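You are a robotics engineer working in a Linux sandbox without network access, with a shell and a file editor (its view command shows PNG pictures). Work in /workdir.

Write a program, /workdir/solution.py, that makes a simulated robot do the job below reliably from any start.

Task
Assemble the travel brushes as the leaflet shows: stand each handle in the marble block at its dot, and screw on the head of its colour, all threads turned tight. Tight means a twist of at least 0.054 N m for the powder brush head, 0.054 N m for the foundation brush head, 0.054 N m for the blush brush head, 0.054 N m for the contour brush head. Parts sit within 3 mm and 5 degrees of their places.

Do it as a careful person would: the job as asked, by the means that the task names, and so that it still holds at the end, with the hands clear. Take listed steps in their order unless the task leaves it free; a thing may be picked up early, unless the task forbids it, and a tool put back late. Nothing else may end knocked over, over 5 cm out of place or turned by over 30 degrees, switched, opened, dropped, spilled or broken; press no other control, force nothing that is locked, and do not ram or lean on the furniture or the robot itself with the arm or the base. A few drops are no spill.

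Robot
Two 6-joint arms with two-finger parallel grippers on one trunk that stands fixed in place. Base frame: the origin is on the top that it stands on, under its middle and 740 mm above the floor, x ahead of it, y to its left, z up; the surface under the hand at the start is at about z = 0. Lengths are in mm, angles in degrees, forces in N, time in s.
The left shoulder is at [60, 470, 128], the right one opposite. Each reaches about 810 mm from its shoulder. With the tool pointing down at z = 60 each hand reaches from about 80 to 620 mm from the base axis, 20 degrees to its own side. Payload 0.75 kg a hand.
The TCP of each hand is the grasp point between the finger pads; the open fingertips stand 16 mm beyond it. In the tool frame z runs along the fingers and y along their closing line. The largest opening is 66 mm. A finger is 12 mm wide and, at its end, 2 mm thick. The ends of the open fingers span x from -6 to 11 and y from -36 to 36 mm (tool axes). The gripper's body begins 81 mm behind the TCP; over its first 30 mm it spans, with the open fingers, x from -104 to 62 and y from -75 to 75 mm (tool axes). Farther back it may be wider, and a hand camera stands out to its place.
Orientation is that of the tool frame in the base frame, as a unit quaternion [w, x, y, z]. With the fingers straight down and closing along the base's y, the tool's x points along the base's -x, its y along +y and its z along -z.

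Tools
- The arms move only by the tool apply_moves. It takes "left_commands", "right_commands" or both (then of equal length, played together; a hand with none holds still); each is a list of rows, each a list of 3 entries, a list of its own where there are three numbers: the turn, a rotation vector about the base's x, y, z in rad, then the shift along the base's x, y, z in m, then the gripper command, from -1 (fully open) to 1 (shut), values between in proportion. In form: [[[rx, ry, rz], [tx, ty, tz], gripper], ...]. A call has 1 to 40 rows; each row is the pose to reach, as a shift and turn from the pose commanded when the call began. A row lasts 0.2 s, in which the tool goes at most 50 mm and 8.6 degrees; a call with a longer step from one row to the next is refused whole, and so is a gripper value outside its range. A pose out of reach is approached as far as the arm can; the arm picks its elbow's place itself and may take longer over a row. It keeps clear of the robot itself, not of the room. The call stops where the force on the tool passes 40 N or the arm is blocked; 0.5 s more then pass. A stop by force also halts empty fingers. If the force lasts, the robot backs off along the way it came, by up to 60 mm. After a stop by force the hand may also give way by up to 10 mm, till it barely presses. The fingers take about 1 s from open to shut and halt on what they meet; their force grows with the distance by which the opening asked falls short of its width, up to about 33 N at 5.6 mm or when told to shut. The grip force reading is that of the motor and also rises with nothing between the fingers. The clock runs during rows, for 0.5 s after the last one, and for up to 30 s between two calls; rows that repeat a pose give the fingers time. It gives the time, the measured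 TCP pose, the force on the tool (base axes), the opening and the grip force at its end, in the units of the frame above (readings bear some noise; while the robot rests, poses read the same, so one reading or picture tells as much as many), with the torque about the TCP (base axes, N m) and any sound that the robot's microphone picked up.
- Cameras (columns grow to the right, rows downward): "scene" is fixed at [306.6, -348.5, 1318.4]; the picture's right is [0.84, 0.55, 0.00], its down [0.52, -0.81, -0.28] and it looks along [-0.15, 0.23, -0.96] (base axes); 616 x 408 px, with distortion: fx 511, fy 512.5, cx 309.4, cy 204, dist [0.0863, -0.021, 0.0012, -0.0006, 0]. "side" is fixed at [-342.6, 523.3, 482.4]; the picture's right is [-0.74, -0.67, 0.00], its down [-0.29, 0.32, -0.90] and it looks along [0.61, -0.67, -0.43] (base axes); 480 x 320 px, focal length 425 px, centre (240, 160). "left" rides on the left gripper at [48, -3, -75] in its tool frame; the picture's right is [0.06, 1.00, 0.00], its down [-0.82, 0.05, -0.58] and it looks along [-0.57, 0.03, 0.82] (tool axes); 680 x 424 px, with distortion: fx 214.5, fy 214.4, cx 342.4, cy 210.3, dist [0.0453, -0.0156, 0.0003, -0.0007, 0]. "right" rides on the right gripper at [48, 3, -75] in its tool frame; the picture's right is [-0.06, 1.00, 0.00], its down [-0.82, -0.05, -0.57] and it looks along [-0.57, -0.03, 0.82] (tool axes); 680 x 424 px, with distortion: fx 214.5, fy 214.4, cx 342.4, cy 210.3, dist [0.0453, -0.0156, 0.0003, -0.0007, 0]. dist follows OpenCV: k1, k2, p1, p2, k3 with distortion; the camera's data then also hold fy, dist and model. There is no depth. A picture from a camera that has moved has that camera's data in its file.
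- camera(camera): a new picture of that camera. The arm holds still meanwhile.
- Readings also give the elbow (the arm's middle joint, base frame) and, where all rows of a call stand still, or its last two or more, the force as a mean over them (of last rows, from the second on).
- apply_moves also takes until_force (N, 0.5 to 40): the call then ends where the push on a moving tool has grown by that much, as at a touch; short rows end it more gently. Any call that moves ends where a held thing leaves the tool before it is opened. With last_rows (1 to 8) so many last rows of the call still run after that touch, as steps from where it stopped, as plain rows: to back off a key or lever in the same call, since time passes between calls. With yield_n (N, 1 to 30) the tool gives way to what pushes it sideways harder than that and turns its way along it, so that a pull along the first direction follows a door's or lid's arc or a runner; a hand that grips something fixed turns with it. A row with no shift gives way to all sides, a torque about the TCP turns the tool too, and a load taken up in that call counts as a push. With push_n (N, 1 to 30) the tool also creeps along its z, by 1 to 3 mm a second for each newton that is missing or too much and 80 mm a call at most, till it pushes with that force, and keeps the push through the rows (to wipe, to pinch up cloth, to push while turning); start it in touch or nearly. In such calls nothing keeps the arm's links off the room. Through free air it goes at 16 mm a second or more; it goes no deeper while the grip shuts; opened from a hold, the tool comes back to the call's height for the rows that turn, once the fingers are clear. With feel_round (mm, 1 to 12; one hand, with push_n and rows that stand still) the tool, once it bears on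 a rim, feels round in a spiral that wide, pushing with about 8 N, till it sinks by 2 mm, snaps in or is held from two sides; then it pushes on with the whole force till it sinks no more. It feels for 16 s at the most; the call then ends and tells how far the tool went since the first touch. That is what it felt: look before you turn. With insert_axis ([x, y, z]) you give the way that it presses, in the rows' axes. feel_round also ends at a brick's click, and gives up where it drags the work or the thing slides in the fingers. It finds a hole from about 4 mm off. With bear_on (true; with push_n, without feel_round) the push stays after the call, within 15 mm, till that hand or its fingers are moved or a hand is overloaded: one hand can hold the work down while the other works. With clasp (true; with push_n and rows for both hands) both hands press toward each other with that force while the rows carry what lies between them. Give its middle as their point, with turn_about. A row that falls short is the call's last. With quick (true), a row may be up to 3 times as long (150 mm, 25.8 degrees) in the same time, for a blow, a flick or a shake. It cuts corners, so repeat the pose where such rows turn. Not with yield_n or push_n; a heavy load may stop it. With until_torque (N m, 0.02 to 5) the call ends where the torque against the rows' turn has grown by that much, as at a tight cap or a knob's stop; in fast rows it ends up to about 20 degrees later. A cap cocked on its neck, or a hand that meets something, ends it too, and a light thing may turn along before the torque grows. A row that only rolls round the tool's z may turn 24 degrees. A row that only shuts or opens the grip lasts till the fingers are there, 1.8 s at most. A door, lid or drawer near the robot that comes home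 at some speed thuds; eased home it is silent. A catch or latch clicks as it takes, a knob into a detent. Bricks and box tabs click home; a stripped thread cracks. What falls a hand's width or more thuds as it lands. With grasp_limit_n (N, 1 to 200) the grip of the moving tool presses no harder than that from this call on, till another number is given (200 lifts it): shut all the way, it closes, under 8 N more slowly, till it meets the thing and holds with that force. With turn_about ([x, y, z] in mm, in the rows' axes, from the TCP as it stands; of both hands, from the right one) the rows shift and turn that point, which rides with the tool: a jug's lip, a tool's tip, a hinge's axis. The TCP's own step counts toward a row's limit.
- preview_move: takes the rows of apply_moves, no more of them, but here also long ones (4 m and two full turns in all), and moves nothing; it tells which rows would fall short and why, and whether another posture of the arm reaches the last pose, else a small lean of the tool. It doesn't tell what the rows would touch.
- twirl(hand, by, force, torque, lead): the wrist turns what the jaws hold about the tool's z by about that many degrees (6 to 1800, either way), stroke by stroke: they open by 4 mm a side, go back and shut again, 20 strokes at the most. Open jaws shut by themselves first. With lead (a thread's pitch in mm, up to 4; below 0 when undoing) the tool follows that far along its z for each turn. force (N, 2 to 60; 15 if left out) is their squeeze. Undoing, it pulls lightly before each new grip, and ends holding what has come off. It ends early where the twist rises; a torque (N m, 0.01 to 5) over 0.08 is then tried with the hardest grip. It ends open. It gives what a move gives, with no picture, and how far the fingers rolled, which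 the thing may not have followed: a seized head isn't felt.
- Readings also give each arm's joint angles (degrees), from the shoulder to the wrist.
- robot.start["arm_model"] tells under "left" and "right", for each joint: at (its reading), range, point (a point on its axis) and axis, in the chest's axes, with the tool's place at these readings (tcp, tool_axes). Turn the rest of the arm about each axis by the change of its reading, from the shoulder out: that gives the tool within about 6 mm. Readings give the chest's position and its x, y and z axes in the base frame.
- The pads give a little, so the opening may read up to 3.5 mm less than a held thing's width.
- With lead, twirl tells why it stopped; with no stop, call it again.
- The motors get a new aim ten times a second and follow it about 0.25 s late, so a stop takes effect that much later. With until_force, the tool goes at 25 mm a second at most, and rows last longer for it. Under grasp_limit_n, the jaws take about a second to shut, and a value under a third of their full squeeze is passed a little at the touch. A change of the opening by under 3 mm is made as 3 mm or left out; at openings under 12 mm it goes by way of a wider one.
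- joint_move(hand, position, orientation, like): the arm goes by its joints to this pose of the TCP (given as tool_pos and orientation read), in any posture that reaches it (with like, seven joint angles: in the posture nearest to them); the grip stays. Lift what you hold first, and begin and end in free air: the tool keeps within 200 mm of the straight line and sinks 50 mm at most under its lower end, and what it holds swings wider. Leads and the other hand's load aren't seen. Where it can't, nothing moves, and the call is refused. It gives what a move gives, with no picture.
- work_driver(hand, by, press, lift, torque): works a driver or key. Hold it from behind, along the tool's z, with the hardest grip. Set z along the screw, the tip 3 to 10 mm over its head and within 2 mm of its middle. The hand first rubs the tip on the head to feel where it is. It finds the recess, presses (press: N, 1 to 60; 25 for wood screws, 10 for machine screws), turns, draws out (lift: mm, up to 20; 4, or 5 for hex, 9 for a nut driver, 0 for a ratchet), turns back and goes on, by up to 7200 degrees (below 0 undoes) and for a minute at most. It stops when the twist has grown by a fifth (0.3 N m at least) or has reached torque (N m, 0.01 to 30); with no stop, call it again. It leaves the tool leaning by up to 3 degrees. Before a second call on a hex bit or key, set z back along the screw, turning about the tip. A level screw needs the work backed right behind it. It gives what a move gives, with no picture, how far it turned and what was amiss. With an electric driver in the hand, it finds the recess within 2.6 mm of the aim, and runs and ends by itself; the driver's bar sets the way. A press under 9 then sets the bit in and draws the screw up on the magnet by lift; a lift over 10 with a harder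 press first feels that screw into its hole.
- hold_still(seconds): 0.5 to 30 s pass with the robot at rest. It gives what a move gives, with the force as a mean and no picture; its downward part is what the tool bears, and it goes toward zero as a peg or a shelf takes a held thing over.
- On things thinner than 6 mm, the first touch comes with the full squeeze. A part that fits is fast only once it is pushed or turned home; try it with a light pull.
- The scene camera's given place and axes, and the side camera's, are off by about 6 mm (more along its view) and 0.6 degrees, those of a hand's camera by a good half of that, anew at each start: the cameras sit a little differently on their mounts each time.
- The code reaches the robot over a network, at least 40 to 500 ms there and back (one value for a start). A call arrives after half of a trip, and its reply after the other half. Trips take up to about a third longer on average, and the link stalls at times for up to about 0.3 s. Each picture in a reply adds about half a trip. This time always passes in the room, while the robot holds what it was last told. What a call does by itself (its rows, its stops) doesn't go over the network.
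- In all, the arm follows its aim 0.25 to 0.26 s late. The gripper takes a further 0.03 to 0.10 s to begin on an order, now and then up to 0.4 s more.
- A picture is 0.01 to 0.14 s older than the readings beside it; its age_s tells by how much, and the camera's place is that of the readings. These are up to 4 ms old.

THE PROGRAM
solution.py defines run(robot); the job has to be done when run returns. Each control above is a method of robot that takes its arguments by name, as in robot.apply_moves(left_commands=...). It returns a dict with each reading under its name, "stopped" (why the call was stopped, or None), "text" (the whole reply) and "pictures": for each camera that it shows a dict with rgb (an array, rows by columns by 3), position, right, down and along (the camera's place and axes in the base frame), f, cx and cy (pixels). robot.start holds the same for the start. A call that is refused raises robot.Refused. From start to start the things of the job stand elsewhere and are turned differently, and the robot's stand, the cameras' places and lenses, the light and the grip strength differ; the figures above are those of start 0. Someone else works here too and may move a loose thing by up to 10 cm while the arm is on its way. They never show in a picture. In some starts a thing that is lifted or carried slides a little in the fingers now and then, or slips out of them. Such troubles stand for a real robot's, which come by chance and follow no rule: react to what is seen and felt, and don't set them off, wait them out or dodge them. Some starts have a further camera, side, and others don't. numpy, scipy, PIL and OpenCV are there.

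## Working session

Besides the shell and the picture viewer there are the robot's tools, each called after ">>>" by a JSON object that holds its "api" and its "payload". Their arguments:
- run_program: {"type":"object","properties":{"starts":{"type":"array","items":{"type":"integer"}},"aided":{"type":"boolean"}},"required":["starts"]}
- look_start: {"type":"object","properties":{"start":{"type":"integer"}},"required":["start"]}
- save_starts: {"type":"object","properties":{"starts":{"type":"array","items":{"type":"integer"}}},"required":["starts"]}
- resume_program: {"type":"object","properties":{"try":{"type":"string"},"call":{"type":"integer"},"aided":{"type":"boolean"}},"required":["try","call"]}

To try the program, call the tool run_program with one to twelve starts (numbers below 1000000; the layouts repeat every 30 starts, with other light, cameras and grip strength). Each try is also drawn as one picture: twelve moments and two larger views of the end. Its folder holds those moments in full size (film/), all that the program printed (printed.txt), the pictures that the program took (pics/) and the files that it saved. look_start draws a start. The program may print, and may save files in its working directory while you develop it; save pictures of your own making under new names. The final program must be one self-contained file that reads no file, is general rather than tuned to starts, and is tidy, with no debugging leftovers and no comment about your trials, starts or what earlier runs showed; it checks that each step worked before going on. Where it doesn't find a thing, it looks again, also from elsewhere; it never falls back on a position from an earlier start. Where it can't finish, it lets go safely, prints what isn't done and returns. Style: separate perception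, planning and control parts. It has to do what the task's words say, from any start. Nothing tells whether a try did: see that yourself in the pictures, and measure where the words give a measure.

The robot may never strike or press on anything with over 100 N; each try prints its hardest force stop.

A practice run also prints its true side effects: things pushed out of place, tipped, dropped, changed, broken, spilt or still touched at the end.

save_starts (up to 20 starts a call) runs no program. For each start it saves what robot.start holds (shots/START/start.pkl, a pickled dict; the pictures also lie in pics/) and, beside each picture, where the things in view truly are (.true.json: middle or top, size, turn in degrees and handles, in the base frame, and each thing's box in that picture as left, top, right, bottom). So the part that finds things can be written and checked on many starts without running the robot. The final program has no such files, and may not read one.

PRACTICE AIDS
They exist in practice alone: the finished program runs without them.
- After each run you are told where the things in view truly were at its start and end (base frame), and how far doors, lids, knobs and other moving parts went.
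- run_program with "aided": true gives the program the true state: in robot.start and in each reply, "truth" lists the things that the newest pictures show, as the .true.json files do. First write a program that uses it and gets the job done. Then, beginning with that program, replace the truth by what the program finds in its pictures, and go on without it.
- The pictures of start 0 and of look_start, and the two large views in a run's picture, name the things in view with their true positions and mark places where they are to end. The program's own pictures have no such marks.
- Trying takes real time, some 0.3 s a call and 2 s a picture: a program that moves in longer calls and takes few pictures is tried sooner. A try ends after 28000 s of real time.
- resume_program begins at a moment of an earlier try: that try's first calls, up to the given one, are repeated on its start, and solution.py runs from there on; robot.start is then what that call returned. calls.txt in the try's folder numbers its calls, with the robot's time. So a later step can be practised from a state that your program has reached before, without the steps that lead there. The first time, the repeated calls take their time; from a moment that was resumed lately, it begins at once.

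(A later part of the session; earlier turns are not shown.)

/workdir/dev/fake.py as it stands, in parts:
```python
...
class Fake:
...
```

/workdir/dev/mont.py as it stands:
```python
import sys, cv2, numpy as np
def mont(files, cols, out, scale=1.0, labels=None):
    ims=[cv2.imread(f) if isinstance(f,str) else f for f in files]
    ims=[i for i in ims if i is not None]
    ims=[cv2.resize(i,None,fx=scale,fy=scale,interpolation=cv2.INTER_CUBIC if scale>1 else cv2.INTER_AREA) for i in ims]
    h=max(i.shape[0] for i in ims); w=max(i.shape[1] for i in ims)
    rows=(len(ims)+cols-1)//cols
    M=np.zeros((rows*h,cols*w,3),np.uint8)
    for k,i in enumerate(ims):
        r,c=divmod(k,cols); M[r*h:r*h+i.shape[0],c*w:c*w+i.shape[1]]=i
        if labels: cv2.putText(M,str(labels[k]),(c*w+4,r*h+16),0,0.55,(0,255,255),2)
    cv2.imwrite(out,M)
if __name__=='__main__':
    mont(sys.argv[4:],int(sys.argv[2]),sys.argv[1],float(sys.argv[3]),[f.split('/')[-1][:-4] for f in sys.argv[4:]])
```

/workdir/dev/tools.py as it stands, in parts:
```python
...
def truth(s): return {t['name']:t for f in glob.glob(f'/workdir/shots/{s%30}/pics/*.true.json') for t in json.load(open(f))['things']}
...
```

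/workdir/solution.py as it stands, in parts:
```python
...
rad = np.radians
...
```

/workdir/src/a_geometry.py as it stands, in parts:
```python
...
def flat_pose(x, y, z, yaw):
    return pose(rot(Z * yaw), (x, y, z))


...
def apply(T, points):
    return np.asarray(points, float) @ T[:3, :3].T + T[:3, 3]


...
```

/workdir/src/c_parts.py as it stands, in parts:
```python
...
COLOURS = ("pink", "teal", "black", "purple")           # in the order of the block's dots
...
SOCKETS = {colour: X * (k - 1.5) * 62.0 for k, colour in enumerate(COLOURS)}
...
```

```bash
cd /workdir && cat src/i_kinematics.py src/j_planning.py
```

```text
# ======================================================================================
# Planning: the arm's kinematics
# ======================================================================================

MOVING_JOINTS = [0, 1, 3, 4, 5, 6]
TURN_WEIGHT = np.array([1, 1, 1, 200, 200, 200.0])


class Kinematics:
    """One arm as its motors read it."""

    def __init__(self, model, chest):
        self.home = rad(np.array(model["at"])[MOVING_JOINTS])
        self.limits = rad(np.array(model["range"])[MOVING_JOINTS])
        self.points = np.array(model["point"])[MOVING_JOINTS] + chest
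        self.axes = unit(np.array(model["axis"])[MOVING_JOINTS])
        self.tool = pose(nearest_rotation(np.array(model["tool_axes"]).T), np.array(model["tcp"]) + chest)
        self.shoulder = self.points[1]

    def chain(self, q):
        """The tool's pose, and each joint's axis and a point on it."""
        R, t = np.eye(3), np.zeros(3)
        axes, points = np.empty((6, 3)), np.empty((6, 3))
        for j in range(6):
            axes[j], points[j] = R @ self.axes[j], R @ self.points[j] + t
            R = R @ rot(self.axes[j] * (q[j] - self.home[j]))
            t = points[j] - R @ self.points[j]
        return pose(R, t) @ self.tool, axes, points

    def forward(self, q):
        return self.chain(q)[0]

    def jacobian(self, q, point=(0, 0, 0)):
        """The tool's pose, and how a point of the tool shifts and turns with each joint."""
        T, axes, points = self.chain(q)
        return T, np.vstack([np.cross(axes, apply(T, point) - points).T, axes.T])

    def solve(self, goal, seed):
        """The joints nearest to the seed that put the tool at the goal, or None."""
        q = np.array(seed, float)
        for _ in range(60):
            T, J = self.jacobian(q)
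            error = pose_error(goal, T) * TURN_WEIGHT
            if np.abs(error).max() < 0.005:
                return q
            J = J * TURN_WEIGHT[:, None]
            step = np.linalg.solve(J.T @ J + 4 * np.eye(6), J.T @ error)
            q += step * min(1.0, 0.3 / np.abs(step).max())
        return None

    def leverage(self, q):
        """Rough gravity load on each joint, in N m."""
        T, axes, points = self.chain(q)
        centres = np.vstack([(points[1:5] + points[2:6]) / 2, apply(T, [-10, 0, -100])])
        weights = np.array([7.8, 4.9, 3.9, 1.5, 6.9])
        load = np.zeros(6)
        for j in range(1, 6):
            moment = weights[j - 1:] @ (centres[j - 1:] - points[j])
            load[j] = (moment[0] * axes[j, 1] - moment[1] * axes[j, 0]) / 1000
        return load


def pose_error(goal, T):
    """Shift and turn, in base axes, that take pose T to the goal."""
    return np.r_[goal[:3, 3] - T[:3, 3], rotvec(goal[:3, :3] @ T[:3, :3].T)]
# ======================================================================================
# Planning: what stands where, and clear ways between
# ======================================================================================

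SIDE = {"left": 1, "right": -1}
ELBOW_ROOM = {"left": 595.0, "right": 670.0}        # how far to its side an upper arm may lean back
POST = (np.array([0.0, 0.0, 0.0]), np.array([-110.0, 0.0, 450.0]), 45.0)
TRAVEL_HEIGHT = 125.0


def dotted(*corners, spacing=14.0):
    """Points along a chain of straight lines."""
    corners = np.array(corners, float)
    return np.vstack([np.linspace(a, b, int(np.linalg.norm(b - a) / spacing) + 2)
                      for a, b in zip(corners, corners[1:])])


FINGER_POINTS = np.vstack([
    dotted([8.6, 1, 16.5], [15, 17, -18], [20, 31, -46], [22, 42, -46], [22, 42, -81]),
    dotted([-1.5, 1, 16], [-19, 17, -32], [-30, 31, -60], [-30, 42, -60], [-30, 42, -81])])
PALM_POINTS = np.vstack(
    [dotted([-104, s * 35, z], [-40, s * 75, z], [30, s * 75, z], [69, s * 25, z], [69, 0, z])
     for s in (-1, 1) for z in (-81, -120)]
    + [dotted([-104, y, -81], [60, y, -81]) for y in (-30, 0, 30)]
    + [dotted([66, -22, -62], [66, 22, -62]), ring(40, 8, -160), ring(40, 8, -200)])


def capsule_distance(points, a, b, radius):
    share = np.clip((points - a) @ (b - a) / ((b - a) @ (b - a)), 0, 1)
    return np.linalg.norm(points - a - share[:, None] * (b - a), axis=1) - radius


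def box_distance(excess):
    return np.linalg.norm(np.maximum(excess, 0), axis=1) + np.minimum(excess.max(1), 0)


class Table:
    """The things on the table, as last seen."""

    def __init__(self):
        self.block = None
        self.leaflet = None
        self.handles = {colour: Handle(colour) for colour in LEAFLET_ORDER}
        self.heads = {colour: Head(colour) for colour in LEAFLET_ORDER}
        self.parts = [*self.handles.values(), *self.heads.values()]

    def place_of(self, part):
        """The pose in which a part is to end."""
        height = -SOCKET_DEPTH + (0.0 if isinstance(part, Handle) else COLLAR_TOP)
        return self.block @ pose(None, SOCKETS[part.colour] + Z * height)

    def set_block(self, block):
        self.block = block
        for part in self.parts:
            if part.in_place:
                part.pose = self.place_of(part)

    def may_hold(self, places):
        """Which of these places are on the table and neither in the block nor behind the leaflet."""
        possible = (np.abs(places[:, :2] - (260, 0)) < (300, 520)).all(1)
        possible &= (np.abs(apply(inverse(self.block), places)[:, :2]) > np.add(BLOCK_HALF, 4)).any(1)
        if self.leaflet is not None:
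            local = apply(inverse(self.leaflet), places)
            possible &= (local[:, 0] < 5) | (np.abs(local[:, 1]) > LEAFLET_HALF + local[:, 0])
        return possible

    def distance(self, points, ignore=()):
        """How near these points come to anything."""
        distances = [points[:, 2], capsule_distance(points, *POST)]
        if self.block is not None:
            local = apply(inverse(self.block), points)
            distances.append(box_distance(np.c_[np.abs(local[:, :2]) - BLOCK_HALF, local[:, 2]]))
        if self.leaflet is not None:
            local = apply(inverse(self.leaflet), points)
            distances.append(box_distance(np.c_[local @ unit(np.cross(LEAFLET_RISE, Y)),
                                                np.abs(local[:, 1]) - LEAFLET_HALF, local[:, 2] - LEAFLET_RISE[2]]))
        for part in self.parts:
            if part.pose is not None and part not in ignore:
                ends = apply(part.pose, [Z * 8, Z * (part.length - 8)])
                distances.append(capsule_distance(points, *ends, part.radius + 2))
        return min(distance.min() for distance in distances)


def hand_points(opening):
    return np.vstack([PALM_POINTS] + [finger_points(FINGER_POINTS, opening, side) for side in (-1, 1)])


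def swing(start, goal):
    """Joint readings evenly from one posture to another."""
    count = int(np.max(np.abs(goal - start) / rad([4, 4, 5, 7, 7, 7]))) + 1
    return [start + (goal - start) * k / count for k in range(1, count + 1)]


class Planner:
    """Finds postures and routes for one arm that keep clear of the table's things and of the other hand."""

    def __init__(self, arm, other, table):
        self.arm, self.other, self.table = arm, other, table

    def posture(self, goal, seed=None, roll_slack=0.0):
        """Joint readings for a true pose of the tool, or None. The wrist may fall short by `roll_slack`."""
        limits = self.arm.kinematics.limits + rad([[2, -2], [2, -2], [10, -2], [2, -2], [3, -3], [2, -2]])
        if seed is None:
            bearing = -heading(goal[:3, 3] - self.arm.kinematics.shoulder)
            seed = np.r_[bearing, rad([5, 95, 0, 80]), wrap(bearing - heading(-goal[:3, 0]))]
        q = self.arm.model.solve(goal, seed)
        if q is None:
            return None
        q[5] = wrap(q[5])
        within = np.clip(q, *limits.T)
        return within if np.all(np.abs(within - q) <= [0, 0, 0, 0, 0, roll_slack]) else None

    def shape(self, opening=None):
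        """Points of the hand and of what it holds, in the tool frame."""
        arm = self.arm
        points = hand_points(arm.opening if opening is None else opening)
        if arm.held is not None:
            rims = [ring(arm.held.radius, 6, z) for z in np.linspace(0, arm.held.length, 5)]
            points = np.vstack([points, apply(arm.hold, np.vstack(rims))])
        return points

    def clearance(self, q, shape, ignore=(), other_hand=True):
        """The least gap between the arm in this posture and anything else; also its tool and lowest point."""
        arm, other = self.arm, self.other
        tool = arm.model.tool(q)
        points = apply(tool, shape)
        back = 15 * np.cos(q[1]) - 310 * np.sin(q[1])
        side = SIDE[arm.hand]
        elbow = side * (arm.kinematics.shoulder[1] + back * np.sin(q[0])) + 45 * abs(np.cos(q[0]))
        gap = min(self.table.distance(points, [*ignore, arm.held, other.held]), ELBOW_ROOM[arm.hand] - elbow)
        if other_hand and np.linalg.norm(tool[:3, 3] - self.other_tool[:3, 3]) < 450:
            gap = min(gap, cdist(points, apply(self.other_tool, hand_points(other.opening))).min() - 5)
        return gap, tool[:3, 3], points[:, 2].min()

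    @property
    def other_tool(self):
        return self.other.tool

    def detours(self, q):
        """Postures from which this one is well approached."""
        tool = self.arm.model.tool(q)
        outward = unit((tool[:3, 3] - self.arm.kinematics.shoulder) * [1, 1, 0])
        across = np.cross(Z, outward)
        found = [q]
        for up, out, aside, lean in ((45, 0, 0, 0), (110, 0, 0, 0), (70, 45, 0, 0), (140, 90, 0, 0), (45, 0, 0, 15),
                                     (110, 0, 0, 30), (10, -20, 80, 0), (10, -20, -80, 0)):
            goal = pose(rot(-across * rad(lean)) @ tool[:3, :3], tool[:3, 3] + Z * up + outward * out + across * aside)
            via = self.posture(goal, q, rad(10))
            if via is not None and abs(via[5] - q[5]) < 1:
                found.append(via)
        return found

    def route(self, goal, ignore=()):
        """A clear path of joint readings to this posture. It keeps high between its ends."""
        start, shape = self.arm.joints, self.shape()
        ends = [self.clearance(q, shape, ignore) for q in (start, goal)]
        least = min(ends[0][0], ends[1][0], 8.0) - 3.0
        legs = {}

        def leg(a, b):
            key = a.tobytes() + b.tobytes()
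            if key not in legs:
                path, shortfall = swing(a, b), 0.0
                for q in path:
                    gap, place, low = self.clearance(q, shape, ignore)
                    wanted = min(25.0, *(end[0] + 0.2 * np.linalg.norm(place - end[1]) for end in ends))
                    height = min(TRAVEL_HEIGHT, *(end[2] + 0.7 * np.linalg.norm((place - end[1])[:2]) for end in ends))
                    shortfall = max(shortfall, wanted - gap, (height - low) / 4, np.inf if gap < least else 0)
                    if shortfall == np.inf:
                        break
                legs[key] = (path if np.any(a != b) else [], shortfall)
            return legs[key]

        def length(stops):
            return sum(len(swing(a, b)) for a, b in zip(stops, stops[1:]))

        best, best_cost = None, np.inf
        arrivals = self.detours(goal)
        for stops in sorted(([start, a, b, goal] for a in self.detours(start) for b in arrivals), key=length):
            if length(stops) >= best_cost:
                break
            paths, shortfalls = zip(*(leg(a, b) for a, b in zip(stops, stops[1:])))
            cost = length(stops) + 3 * max(shortfalls)
            if cost < best_cost:
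                best, best_cost = sum(paths, []), cost
        if best is None:
            raise Trouble(f"the {self.arm.hand} arm has no clear way")
        note("route", self.arm.hand, len(best), best_cost, [round(e[0], 1) for e in ends], np.degrees(goal), level=2)  #DEV
        return best or [goal]

    def vantage(self, target, yaw, pitch, distance, least_gap=20.0):
        """The posture whose camera sees the target clear of the fingers, or None."""
        R = downward(yaw, pitch)
        q = self.posture(pose(R, target - R @ (np.array([48.0, 0, -75]) + unit([-0.25, 0, 1]) * distance)))
        return q if q is not None and self.clearance(q, self.shape())[0] >= least_gap else None
```

```bash
cd /workdir && cat src/m_arm.py src/n_job.py dev/exp3.py dev/exp2.py dev/build.py dev/tools.py dev/fake.py dev/t_search.py dev/vm.py
```

```text
# ======================================================================================
# Control: one arm
# ======================================================================================


def read_pose(reply, hand):
    w, x, y, z = reply[hand + "_orientation"]
    return pose(Rotation.from_quat([x, y, z, w]).as_matrix(), reply[hand + "_tool_pos"])


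def blend(a, b, share):
    step = pose_error(b, a) * share
    return pose(rot(step[3:]) @ a[:3, :3], a[:3, 3] + step[:3])


class Arm:
    """Moves one arm to true poses, allowing for the sag and friction of its joints."""

    def __init__(self, robot, hand):
        self.robot, self.hand = robot, hand
        self.kinematics = Kinematics(robot.start["arm_model"][hand], np.array(robot.start["chest position"]))
        self.model = ArmModel(self.kinematics)
        self.grip = -1.0
        self.read(robot.start)
        self.aim = self.joints.copy()
        self.given_mounts = []
        self.white = np.ones(3)
        self.held, self.hold = None, None

    # ---- readings

    def read(self, reply):
        q = rad(np.array(reply[self.hand + "_joint angles"])[MOVING_JOINTS])
        T, J = self.kinematics.jacobian(q)
        self.read_pose = read_pose(reply, self.hand)
        weights = np.r_[np.full(3, 1 / 0.1), np.full(3, 1 / rad(0.06))]
        system = np.vstack([J * weights[:, None], np.eye(6) / rad(0.05)])
        error = np.r_[pose_error(self.read_pose, T) * weights, np.zeros(6)]
        self.joints = q + np.linalg.lstsq(system, error, rcond=None)[0]
        self.opening = reply[self.hand + "_opening"]
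        self.reply = reply
        clock(reply)  #DEV

    @property
    def tool(self):
        return self.model.tool(self.joints)

    def picture(self):
        view = View(self.robot.camera(camera=self.hand)["pictures"][self.hand])
        self.given_mounts.append(inverse(self.read_pose) @ view.camera)
        first = self.given_mounts[0]
        given = first @ twist(np.median([untwist(inverse(first) @ m) for m in self.given_mounts], axis=0))
        T, J = self.kinematics.jacobian(self.joints)
        error = pose_error(view.camera @ inverse(given), T)
        system = np.vstack([J * TURN_WEIGHT[:, None], np.eye(6) * 20])
        view.joints = self.joints + np.linalg.lstsq(system, np.r_[error * TURN_WEIGHT, np.zeros(6)], rcond=None)[0]
        return view

    def look(self):
        """A new picture, with the true pose of its camera and the fingers masked."""
        view = self.picture()
        view.tool = self.model.tool(view.joints)
        view.camera = view.tool @ self.model.mount()
        view.hidden = view.outline_mask(finger_hulls(view.tool, self.opening))
        view.white = self.white
        keep(self, view)  #DEV
        return view

    # ---- rows

    def friction(self, q):
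        """The middle and half width of the band in which each joint ignores its aim."""
        load = self.kinematics.leverage(q)
        middle = rad([0, -0.2 - 0.145 * load[1], -0.115 * load[2], -0.1 * load[3], -0.1 * load[4], 0])
        half = rad([0.17, 0.35 + 0.1 * abs(load[1]), 0.38, 0.12, 0.22, 0.2])
        return middle, half

    def play(self, aims, **options):
        """Send these joint aims as rows, split where a step is longer than a row can be."""
        poses, last, last_pose = [], self.aim, self.kinematics.forward(self.aim)
        for aim in aims:
            goal = self.kinematics.forward(aim)
            step = pose_error(goal, last_pose)
            count = int(max(np.linalg.norm(step[:3]) / 45, np.linalg.norm(step[3:]) / rad(8))) + 1
            poses += [last + (aim - last) * k / count for k in range(1, count + 1)]
            last, last_pose = aim, goal
        for first in range(0, len(poses), 40):
            start = self.kinematics.forward(self.aim)
            steps = [pose_error(self.kinematics.forward(aim), start) for aim in poses[first:first + 40]]
            rows = [[step[3:].tolist(), (step[:3] / 1000).tolist(), self.grip] for step in steps]
            reply = self.robot.apply_moves(**{self.hand + "_commands": rows}, **options)
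            self.aim = poses[first:first + 40][-1]
            self.read(reply)
            if reply["stopped"]:
                note("STOPPED", self.hand, reply["stopped"], reply["text"])  #DEV
                self.aim = self.joints.copy()
                raise Stopped(f"the {self.hand} arm {reply['stopped']}")

    def aims_for(self, path, push=0.85):
        """Aims that lead each joint by its friction, so that it follows the path of joint readings."""
        aims, last, lead = [], self.joints, np.zeros(6)
        for q in path:
            middle, half = self.friction(q)
            if np.any(q != last):
                lead = np.tanh((q - last) / rad(0.04))
            aims.append(q + middle + push * half * lead)
            last = q
        return aims

    def take_aim(self):
        """Give the motors the present posture as their aim, so that the aim is known exactly."""
        aim = self.joints + self.friction(self.joints)[0]
        goal = self.kinematics.forward(aim)
        x, y, z, w = Rotation.from_matrix(goal[:3, :3]).as_quat().tolist()
        like = np.insert(np.degrees(aim), 2, 0.0).tolist()
        self.read(self.robot.joint_move(hand=self.hand, position=goal[:3, 3].tolist(), orientation=[w, x, y, z],
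                                        like=like))
        self.aim = aim

    # ---- moves

    def line(self, start, seed, goal, step):
        """Joint readings along a straight line."""
        change = pose_error(goal, start)
        count = int(max(np.linalg.norm(change[:3]) / step, np.linalg.norm(change[3:]) / rad(7))) + 1
        path = []
        for k in range(1, count + 1):
            seed = self.model.solve(blend(start, goal, k / count), seed)
            if seed is None:
                raise Trouble(f"the {self.hand} arm does not reach")
            path.append(seed)
        return path

    def follow(self, path, rest=1, **options):
        self.play(self.aims_for(path + path[-1:] * rest), **options)

    def move(self, goal, step=30.0, rest=1, **options):
        self.follow(self.line(self.tool, self.joints, goal, step), rest, **options)

    def settle(self, goal, point=(0, 0, 0), tolerance=(0.5, 0.5, 1.5), tries=4):
        """Work off what friction leaves of the way to the goal, with most care for one point of the tool."""
        weights = 1 / np.r_[tolerance, rad([0.5, 0.5, 0.7])]
        reluctance = np.diag(1 / rad([0.5, 0.3, 0.3, 1.0, 1.0, 1.0]))
        boost, last_lead = np.zeros(6), np.zeros(6)
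        for _ in range(tries):
            T, J = self.kinematics.jacobian(self.joints + self.model.correction(self.joints), point)
            error = np.r_[apply(goal, point) - apply(T, point), pose_error(goal, T)[3:]] * weights
            note("settle", self.hand, error / weights * [1, 1, 1, 57.3, 57.3, 57.3], level=2)  #DEV
            if np.abs(error).max() < 1:
                return True
            system = np.vstack([J * weights[:, None], 0.3 * reluctance])
            change = np.linalg.lstsq(system, np.r_[error, np.zeros(6)], rcond=None)[0]
            lead = np.sign(change) * (np.abs(change) > rad(0.035))
            boost = np.where(lead * last_lead > 0, boost + 0.7 * np.minimum(np.abs(change), rad(0.3)), 0)
            middle, half = self.friction(self.joints)
            self.play([self.joints + change + middle + lead * (0.85 * half + boost)] * 2)
            last_lead = lead
        return False

    def set_opening(self, opening, rows=3, **options):
        self.grip = float(np.clip(1 - 2 * opening / FULL_OPENING, -1, 1))
        middle, _ = self.friction(self.joints)
        self.play([self.joints + middle] * rows, **options)
# ======================================================================================
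# Control: the job
# ======================================================================================


class Job:
    def __init__(self, robot):
        self.robot = robot
        self.table = Table()
        self.left, self.right = self.arms = Arm(robot, "left"), Arm(robot, "right")
        for arm, other in (self.arms, self.arms[::-1]):
            arm.planner = Planner(arm, other, self.table)

    def travel(self, arm, q, ignore=()):
        arm.follow(arm.planner.route(q, ignore))

    def park(self, arm):
        side = SIDE[arm.hand]
        self.travel(arm, arm.planner.posture(pose(downward(rad(-20 * side)), (330, 370 * side, 215))))

    def get_bearings(self):
        scene = [View(self.robot.start["pictures"]["scene"])]
        self.table.leaflet = find_leaflet(scene)
        for arm in self.arms:
            arm.take_aim()
            self.park(arm)
            view = arm.picture()
            fit = fit_fingers(view, arm.kinematics.forward(view.joints), arm.opening)
            note("fingers", fit.share, (inverse(fit.pose) @ view.camera)[:3, 3])  #DEV
            arm.model.set_seat(fit, view.camera)
        scene = [View(self.robot.camera(camera="scene")["pictures"]["scene"])]
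        self.table.leaflet = find_leaflet(scene)
        calibration = Calibration({arm.hand: arm.model for arm in self.arms})
        views = []
        for arm in self.arms:
            side, whites = SIDE[arm.hand], []
            for yaw, pitch, distance in ((-85, 25, 310), (-90, 5, 240), (-150, 10, 210), (-75, 35, 190), (-10, 10, 210), (-45, 0, 180)):
                middle = np.array([250.0, 30.0, BLOCK_TOP]) if self.table.block is None else self.table.block[:3, 3]
                for back in (0, 30, 60, 100):
                    q = arm.planner.vantage(middle + Y * side * back, rad(yaw * side), rad(pitch), distance)
                    if q is not None:
                        break
                else:
                    continue
                self.travel(arm, q)
                view = arm.look()
                fit = search_block(view)
                views.append((arm, view))
                note("block", fit and (fit.matched, round(fit.share, 2), fit.pose[:3, 3], np.degrees(heading(fit.pose[:3, 0])).round(1)))  #DEV
                if fit:
                    if not calibration.places:
                        calibration.new_place(fit.pose)
                    calibration.add(arm.hand, view, fit)
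                    self.table.set_block(flat_pose(*fit.pose[:2, 3], BLOCK_TOP, heading(fit.pose[:3, 0])))
                    whites.append(marble_colour(view, fit.pose))
            arm.white = np.median(whites, axis=0)
            note("white", np.array(whites).ravel())  #DEV
            calibration.refit()
            self.park(arm)
        self.table.set_block(calibration.block())
        for arm, view in views:
            view.camera = arm.model.tool(view.joints) @ arm.model.mount()
        self.table.leaflet = find_leaflet(scene + [view for _, view in views])
def run(robot):
    job=Job(robot); job.get_bearings()
    T={t['name']:t for t in (robot.start['truth'] if isinstance(robot.start['truth'],list) else robot.start['truth']['things'])}
    for arm,views in((job.left,[(250,220,180,10,270),(250,250,135,10,260),(250,250,95,20,260)]),(job.right,[(280,-240,90,25,260),(280,-240,30,25,230),(280,-240,170,25,230)])):
        for x,y,yaw,pitch,d in views:
            q=arm.planner.vantage(np.array([x,y,15.]),rad(yaw),rad(pitch),d)
            note('survey',arm.hand,x,y,yaw,q is not None)
            if q is not None: job.travel(arm,q); arm.look()
        job.park(arm)
def truth_of(reply):
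    tr=reply['truth']; return {t['name']:t for t in (tr if isinstance(tr,list) else tr['things'])}
def upright(p,yaw,pitch=0): return pose(rot(Z*rad(yaw))@rot(-Y*rad(pitch))@DOWN,p)
def calibrate(robot):
    arms={h:Arm(robot,h) for h in('left','right')}; cal=Calibration({h:a.model for h,a in arms.items()}); SG={'left':1,'right':-1}
    for h,a in arms.items():
        a.take_aim(upright([230,300*SG[h],230],-45*SG[h]))
    for h,a in arms.items():
        v=a.picture(); f=fit_fingers(v,a.kinematics.forward(v.joints),a.opening); a.model.set_seat(f,v.camera); note('fingers',f.share,a.model.seat[:3,3])
    for h,a in arms.items():
        sg=SG[h]; B=np.array([250,0,36.]) if not cal.places else cal.block()[:3,3]
        for yaw,pitch,dist,off in ((-85,25,290,30),(-90,0,220,20),(-150,10,200,20),(-10,10,200,30),(-60,30,170,0),(-45,0,170,40)):
            R=upright([0,0,0],yaw*sg,pitch)[:3,:3]; cam=B+[0,off*sg,0]-R@[-.3,0,.95]*dist
            q=a.model.solve(pose(R,cam-R@[48,0,-75]),a.joints)
            if q is None: continue
            a.follow(a.swing(a.joints,q)); v=a.look(); f=search_block(v)
            note('block',f and (f.matched,round(f.share,2),f.pose[:3,3]))
            if f:
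                if not cal.places: cal.new_place(f.pose); B=f.pose[:3,3]
                cal.add(h,v,f)
        cal.refit()
        a.move(shifted(a.tool,Z*60)); a.follow(a.swing(a.joints,a.model.solve(upright([230,300*sg,230],-45*sg),a.joints)))
    return arms,cal
def run(robot):
    T=truth_of(robot.start); arms,cal=calibrate(robot); L,R=arms['left'],arms['right']
    def swing(a,goal,seed=None):
        q=a.model.solve(goal,a.joints if seed is None else seed); a.follow(a.swing(a.joints,q)); note('swing',a.hand,np.degrees(q),np.degrees(a.aim-a.joints))
    for name in ('foundation','contour','blush','powder'):
        c=np.array(T[name+' brush head']['centre']); c[2]=0
        if name=='foundation':
            swing(R,upright(c+[-20,-40,150],0)); R.look()
        R.move(upright(c+[-25,0,75],0,25)); R.look()
    R.move(upright(c+[-25,0,200],0)); 
    H=T['teal brush handle']; c=np.array(H['centre']); yaw=H['yaw']+90; h=rot(Z*rad(yaw))@X
    G=upright(c-h*(42.5-22)+Z*10,yaw+180)@pose(None,[-3,0,0])
    swing(L,shifted(G,Z*130),np.r_[L.joints[:5],rad(-129)]); L.look()
    L.grip=1-2*38/66; L.move(shifted(G,Z*35)); L.settle(shifted(G,Z*35)); L.look()
    L.move(G,step=10); L.settle(G,tolerance=(1,1,1)); L.look()
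    L.set_opening(0); note('grip',L.opening,L.reply['left_finger_force']); L.look()
    hold=inverse(L.tool)@pose(np.c_[np.cross(np.cross(h,Z),h),np.cross(h,Z),h],c-h*42.5)
    L.move(shifted(G,Z*190)); L.look()
    HO=pose(np.c_[Z,-X,-Y],[240,-80,225])
    swing(L,HO,rad([62.8,17.6,107.2,138,43.1,33.3])); L.settle(HO,tolerance=(2,2,2)); L.look()
    P=L.tool@hold; note('handle',P)
    R.grip=1-2*44/66
    for yaw in(0,180):
        G=upright(apply(P,[0,0,61]),yaw)
        swing(R,shifted(G,Z*45+Y*-60),np.r_[R.joints[:5],rad(65-yaw)]); R.look()
    R.move(shifted(G,Z*45)); R.settle(shifted(G,Z*45)); R.look(); L.look()
    R.move(G,step=10); R.settle(G); R.look(); L.look(); robot.camera(camera='scene'); robot.camera(camera='side')
    R.set_opening(0); note('grip',R.opening); R.look()
    L.set_opening(44); L.move(L.tool@pose(None,[0,0,-50])); L.look(); R.look()
    L.move(L.tool@pose(None,[20,0,-100])); L.look()
import glob,sys,re
def source(extra=(),final=False):
    parts=[open(f).read() for f in sorted(glob.glob('/workdir/src/*.py'))+list(extra)]
    if final: parts=[''.join(l for l in p.splitlines(True) if not l.rstrip().endswith('#DEV')) for p in parts]
    return '\n\n'.join(p.strip('\n')+'\n' for p in parts if p.strip())
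def load():
    g={}
    for f in sorted(glob.glob('/workdir/src/*.py')): exec(compile(open(f).read(),f,'exec'),g)
    g['note']=lambda *a,level=1: print(*a) if level<=g.get('LEVEL',1) else None
    import pickle,cv2
    def load_view(run,n):
        d=pickle.load(open(f'/workdir/runs/{run}/v{n:03d}.pkl','rb')); rgb=cv2.imdecode(d['png'],1)
        v=g['View'](dict(rgb=rgb,f=d['focal'][0],fy=d['focal'][1],cx=d['centre'][0],cy=d['centre'][1],dist=d['lens'],right=d['camera'][:3,0],down=d['camera'][:3,1],along=d['camera'][:3,2],position=d['camera'][:3,3]))
        v.tool=d['tool']; v.joints=d['joints']; v.opening=d['opening']; v.bgr=rgb[...,::-1].copy(); v.hand=d['hand']; v.number=n; v.white=d.get('white',v.white)
        v.hidden=v.outline_mask(g['finger_hulls'](v.tool,v.opening)); return v
    g['load_view']=load_view
    return g
if __name__=='__main__':
    a=sys.argv[1:]; open('/workdir/solution.py','w').write(source([x for x in a if x!='final'],'final' in a))
import sys; sys.path.insert(0,'/workdir/dev')
import build,cv2,numpy as np,json,pickle,glob
from mont import mont
g=build.load(); globals().update(g)
def truth(s): return {t['name']:t for f in glob.glob(f'/workdir/shots/{s%30}/pics/*.true.json') for t in json.load(open(f))['things']}
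HEADN=dict(pink='powder',teal='foundation',black='blush',purple='contour')
def overlay(v,T,edges,size=420,reach=2,hidden=None,pad=12):
    px=v.project(apply(T,edges.points)); f,n,ins,fd=locate_edges(v,T,edges,reach,hidden)
    ok=v.shows(px,None) | True
    lo=np.maximum(px.min(0)-pad,0); hi=np.minimum(px.max(0)+pad,[680,424]); c=(lo+hi)/2; s=size/max(hi-lo)
    M=np.array([[s,0,size/2-s*c[0]],[0,s,size/2-s*c[1]]])
    im=cv2.warpAffine(v.bgr,M,(size,size),flags=cv2.INTER_CUBIC)
    P=lambda p:tuple(np.round((M@np.r_[p,1])*4).astype(int))
    for p,q,a,b in zip(px,f,ins,fd):
        if a: cv2.circle(im,P(p),5,(0,255,0) if b and np.linalg.norm(p-q)<.7 else (0,0,255),-1,cv2.LINE_AA,2)
        if b and np.linalg.norm(p-q)>=.7: cv2.line(im,P(p),P(q),(0,255,255),1,cv2.LINE_AA,2)
    return im
def eye_of(v,T): return apply(inverse(T),v.camera[:3,3])
def lying(c,yaw):
    h=rot(Z*rad(yaw))@X; return pose(np.c_[Z,np.cross(h,Z),h],np.array(c)-h*42.5)
"""A kinematic stand-in for the robot: catches crashes in planning code."""
from tools import *
class Fake:
    class Refused(Exception): pass
    def __init__(s,n):
        s.start=pickle.load(open(f'/workdir/shots/{n}/start.pkl','rb')); s.state=dict(s.start); s.start['truth']=list(truth(n).values())
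        s.K={h:Kinematics(s.start['arm_model'][h],np.array(s.start['chest position'])) for h in('left','right')}
        s.q={h:s.K[h].home.copy() for h in s.K}; s.t=0
    def reply(s):
        for h in s.K:
            T=s.K[h].forward(s.q[h]); x,y,z,w=Rotation.from_matrix(T[:3,:3]).as_quat()
            s.state.update({h+'_tool_pos':T[:3,3],h+'_orientation':[w,x,y,z],h+'_joint angles':np.insert(np.degrees(s.q[h]),2,0)})
        s.state['time']=s.t; return dict(s.state)
    def joint_move(s,hand,position,orientation,like): return s.reply()
    def apply_moves(s,**k):
        for h in s.K:
            if h+'_commands' in k:
                T=s.K[h].forward(s.q[h])
                for r,t,gr in k[h+'_commands']: s.q[h]=s.K[h].solve(pose(rot(r)@T[:3,:3],T[:3,3]+np.array(t)*1000),s.q[h]); s.t+=.2
                s.state[h+'_opening']=33*(1-gr)
        s.t+=.7; return s.reply()
    def camera(s,camera): return dict(pictures={camera:s.start['pictures'][camera]})
import sys; sys.path.insert(0,'/workdir/dev')
from tools import *
import time,re
bad=[]
for s in (1,3,6,11,13,17,19,20,24,28):
    run=f'009_start{s}'; n=len(glob.glob(f'runs/{run}/v*.pkl')); T=truth(s)
    tb=Table(); B=T['marble block']; tb.block=flat_pose(*B['centre'][:2],36,rad(B['yaw'])); L=T['leaflet']; tb.leaflet=flat_pose(*L['centre'][:2],0,rad(L['yaw']+90))@pose(None,[-96,0,0])
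    for k in range(n-4,n+1):
        v=load_view(run,k); out=[]; t=time.time()
        for c in COLOURS:
            for part,st,name in ((Handle(c),False,c+' brush handle'),(Head(c),True,HEADN[c]+' brush head')):
                r=search_part(v,part,st,tb.may_hold); tc=np.array(T[name]['centre'])
                mine=(v.hand=='left')==(not st)
                vis=v.shows(v.project(tc[None]-(Z*20 if st else 0)))[0]
                if r is None:
                    if mine: out.append('None' if vis else '-')
                    continue
                part.pose=r.pose; e=part.middle-tc; wrong=np.linalg.norm(e[:2])>22 or (not st and r.pose[0,2]<0)
                if mine or (wrong and r.merit>.12): out.append(f"{c[:2]}{'WRONG'+type(part).__name__ if wrong else ''} {r.colours:.2f}/{r.edges:.2f}"+(f" z{e[2]:.0f}" if not wrong else ''))
                if (wrong and r.merit>.12) or (mine and r.merit<.35): bad.append(overlay(v,r.pose,part_edges(part)(eye_of(v,r.pose)),200,pad=20))
        (v.hand=='left' or 'WRONG' in str(out)) and print(s,k,v.hand[0],' | '.join(out))
mont(bad[:45],9,'view/m.png',1,list(range(45)))
import sys; sys.path.insert(0,'/workdir/dev')
import build,cv2,numpy as np
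from mont import mont
g=build.load()
run=sys.argv[1]; cols=int(sys.argv[2]); sc=float(sys.argv[3]); crop=None; ns=[]
for a in sys.argv[4:]:
    if ':' in a: crop=[int(x) for x in a.split(':')]
    else: ns.append(int(a))
ims=[g['load_view'](run,n).bgr for n in ns]
if crop: ims=[i[crop[1]:crop[3],crop[0]:crop[2]] for i in ims]
mont(ims,cols,'/workdir/view/m.png',sc,ns)
```

View /workdir/start0/pics/000_scene.png

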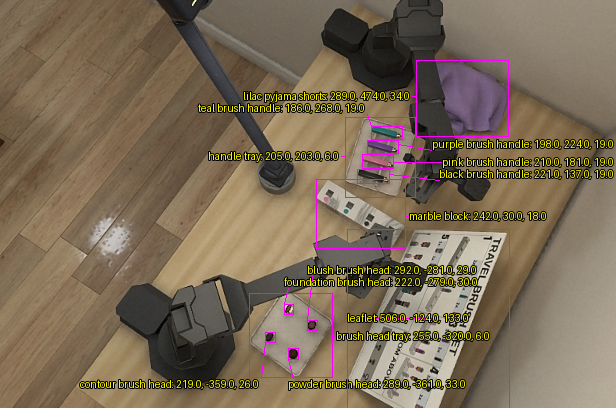

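```bash
cd /workdir && python3 - <<'E'
import sys; sys.path.insert(0,'dev')
from fake import *
f=Fake(0)
for h in f.K:
    m=f.start['arm_model'][h]; print(h,m['at'],m['range']); print(f.K[h].axes, f.K[h].points)
print(f.start.keys())
T=truth(0)
for k in ('teal brush handle','powder brush head','marble block'): print(T[k])
for s in range(30):
    T=truth(s); B=T['marble block']; b=flat_pose(*B['centre'][:2],36,rad(B['yaw']))
    print(s,B['centre'][:2],round(B['yaw']),[ (int(np.linalg.norm(apply(b,SOCKETS[c])[:2]-[60,-470])),int(np.linalg.norm(apply(b,SOCKETS[c])[:2]-[60,470]))) for c in COLOURS])
E
tail -5 runs/008_start0/calls.txt; ls runs/008_start0 | head -20
```

```text
left [52.58, 22.16, 0.0, 54.76, 0.03, 103.87, 52.49] [[-175.0, 175.0], [-104.0, 70.0], [0.0, 0.0], [2.0, 178.0], [-175.0, 175.0], [-105.0, 126.0], [-175.0, 175.0]]
[[ 0.    0.   -1.  ]
 [ 0.79  0.61  0.  ]
 [ 0.79  0.61  0.  ]
 [-0.59  0.77 -0.23]
 [ 0.79  0.61 -0.  ]
 [ 0.01 -0.01  1.  ]] [[ 60.2 470.1  80. ]
 [ 60.2 470.1 128. ]
 [162.5 336.5 383.4]
 [280.9 181.7 428.7]
 [340.  104.4 451.4]
 [339.1 105.5 346.6]]
right [51.45, 14.63, 0.0, 71.37, 0.05, 94.69, 51.68] [[-175.0, 175.0], [-104.0, 70.0], [0.0, 0.0], [2.0, 178.0], [-175.0, 175.0], [-105.0, 126.0], [-175.0, 175.0]]
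[[ 0.    0.    1.  ]
 [-0.78  0.62  0.  ]
 [-0.78  0.62  0.  ]
 [ 0.62  0.78  0.07]
 [-0.78  0.62  0.  ]
 [-0.01 -0.01 -1.  ]] [[  60.2 -469.9   80. ]
 [  60.2 -469.9  128. ]
 [ 143.3 -365.6  403.3]
 [ 267.7 -209.5  417.2]
 [ 329.8 -131.5  424.2]
 [ 329.  -132.4  319.5]]
dict_keys(['stopped', 'text', 'time', 'left_tool_pos', 'left_orientation', 'left_contact_force', 'left_torque', 'left_opening', 'left_finger_force', 'left_joint angles', 'left_elbow', 'right_tool_pos', 'right_orientation', 'right_contact_force', 'right_torque', 'right_opening', 'right_finger_force', 'right_joint angles', 'right_elbow', 'chest position', 'chest axes', 'pictures', 'arm_model', 'truth'])
{'name': 'teal brush handle', 'centre': [186.0, 268.0, 19.0], 'size': [16.0, 16.0, 85.0], 'yaw': -75.0, 'tilt': 90, 'foot_top_z': [11.0, 27.0], 'box': [508, -35, 517, -32]}
{'name': 'powder brush head', 'centre': [289.0, -361.0, 33.0], 'size': [25.0, 24.0, 57.0], 'yaw': -91.0, 'tilt': 0, 'foot_top_z': [4.0, 61.0]}
{'name': 'marble block', 'centre': [242.0, 30.0, 18.0], 'size': [236.0, 60.0, 36.0], 'yaw': 1.0, 'tilt': 0, 'foot_top_z': [0.0, 36.0], 'box': [214, -36, 299, 109]}
0 [242.0, 30.0] 1 [(506, 450), (521, 465), (543, 488), (572, 517)]
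1 [252.0, -60.0] 108 [(390, 656), (430, 594), (475, 532), (524, 470)]
2 [252.0, -50.0] -30 [(479, 486), (465, 530), (459, 578), (462, 628)]
3 [206.0, 140.0] -179 [(656, 406), (635, 373), (620, 349), (610, 335)]
4 [269.0, -60.0] -64 [(521, 477), (479, 538), (442, 600), (411, 662)]
5 [283.0, -25.0] 41 [(413, 576), (469, 552), (526, 534), (584, 523)]
6 [223.0, 38.0] 72 [(440, 537), (502, 486), (564, 437), (626, 393)]
7 [227.0, -28.0] -174 [(520, 552), (487, 532), (459, 519), (438, 513)]
8 [279.0, 23.0] 142 [(524, 582), (532, 525), (547, 470), (569, 416)]
9 [217.0, -24.0] 20 [(420, 530), (453, 520), (493, 517), (536, 522)]
10 [263.0, -65.0] 14 [(398, 568), (433, 569), (473, 576), (518, 590)]
11 [230.0, -13.0] -168 [(543, 532), (504, 516), (471, 508), (444, 508)]
12 [256.0, 13.0] 138 [(497, 582), (511, 525), (532, 469), (559, 414)]
13 [272.0, 22.0] 171 [(565, 553), (544, 513), (528, 478), (520, 449)]
14 [233.0, -57.0] -103 [(539, 477), (478, 528), (417, 581), (356, 636)]
15 [286.0, -60.0] -83 [(546, 487), (493, 546), (443, 606), (396, 666)]
16 [200.0, -36.0] -80 [(539, 432), (483, 494), (428, 555), (376, 617)]
17 [283.0, 44.0] 53 [(470, 527), (530, 494), (590, 468), (651, 448)]
18 [238.0, 41.0] -143 [(620, 450), (567, 457), (515, 473), (466, 495)]
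19 [294.0, -58.0] -64 [(531, 484), (491, 546), (457, 608), (428, 670)]
20 [209.0, -31.0] 16 [(417, 529), (446, 523), (481, 523), (522, 531)]
21 [229.0, -47.0] -92 [(543, 457), (484, 514), (426, 573), (369, 632)]
22 [228.0, -70.0] 140 [(415, 645), (425, 591), (444, 539), (469, 489)]
23 [237.0, -69.0] -130 [(528, 524), (468, 551), (408, 584), (349, 621)]
24 [264.0, -64.0] -84 [(535, 482), (480, 541), (428, 601), (379, 661)]
25 [202.0, -48.0] 117 [(385, 628), (424, 567), (467, 506), (514, 446)]
26 [205.0, -41.0] -32 [(482, 466), (460, 508), (446, 554), (440, 603)]
27 [246.0, -48.0] -91 [(548, 464), (489, 521), (432, 579), (377, 638)]
28 [205.0, 106.0] 4 [(571, 374), (585, 383), (604, 402), (629, 429)]
29 [259.0, -40.0] -95 [(562, 465), (503, 519), (444, 575), (387, 632)]
81 135.8 s apply_moves
82 136.1 s camera
83 136.6 s camera
84 138.6 s apply_moves
85 138.9 s camera
calls.txt
film
film.png
log.txt
pics
printed.txt
solution.py
v001.pkl
v002.pkl
v003.pkl
v004.pkl
v005.pkl
v006.pkl
v007.pkl
v008.pkl
v009.pkl
v010.pkl
v011.pkl
v012.pkl
v013.pkl
```

```bash
cd /workdir && python3 dev/vm.py 008_start0 3 0.75 15 17 19 20 24 27 29 31 33
```

```text
(no output)
```

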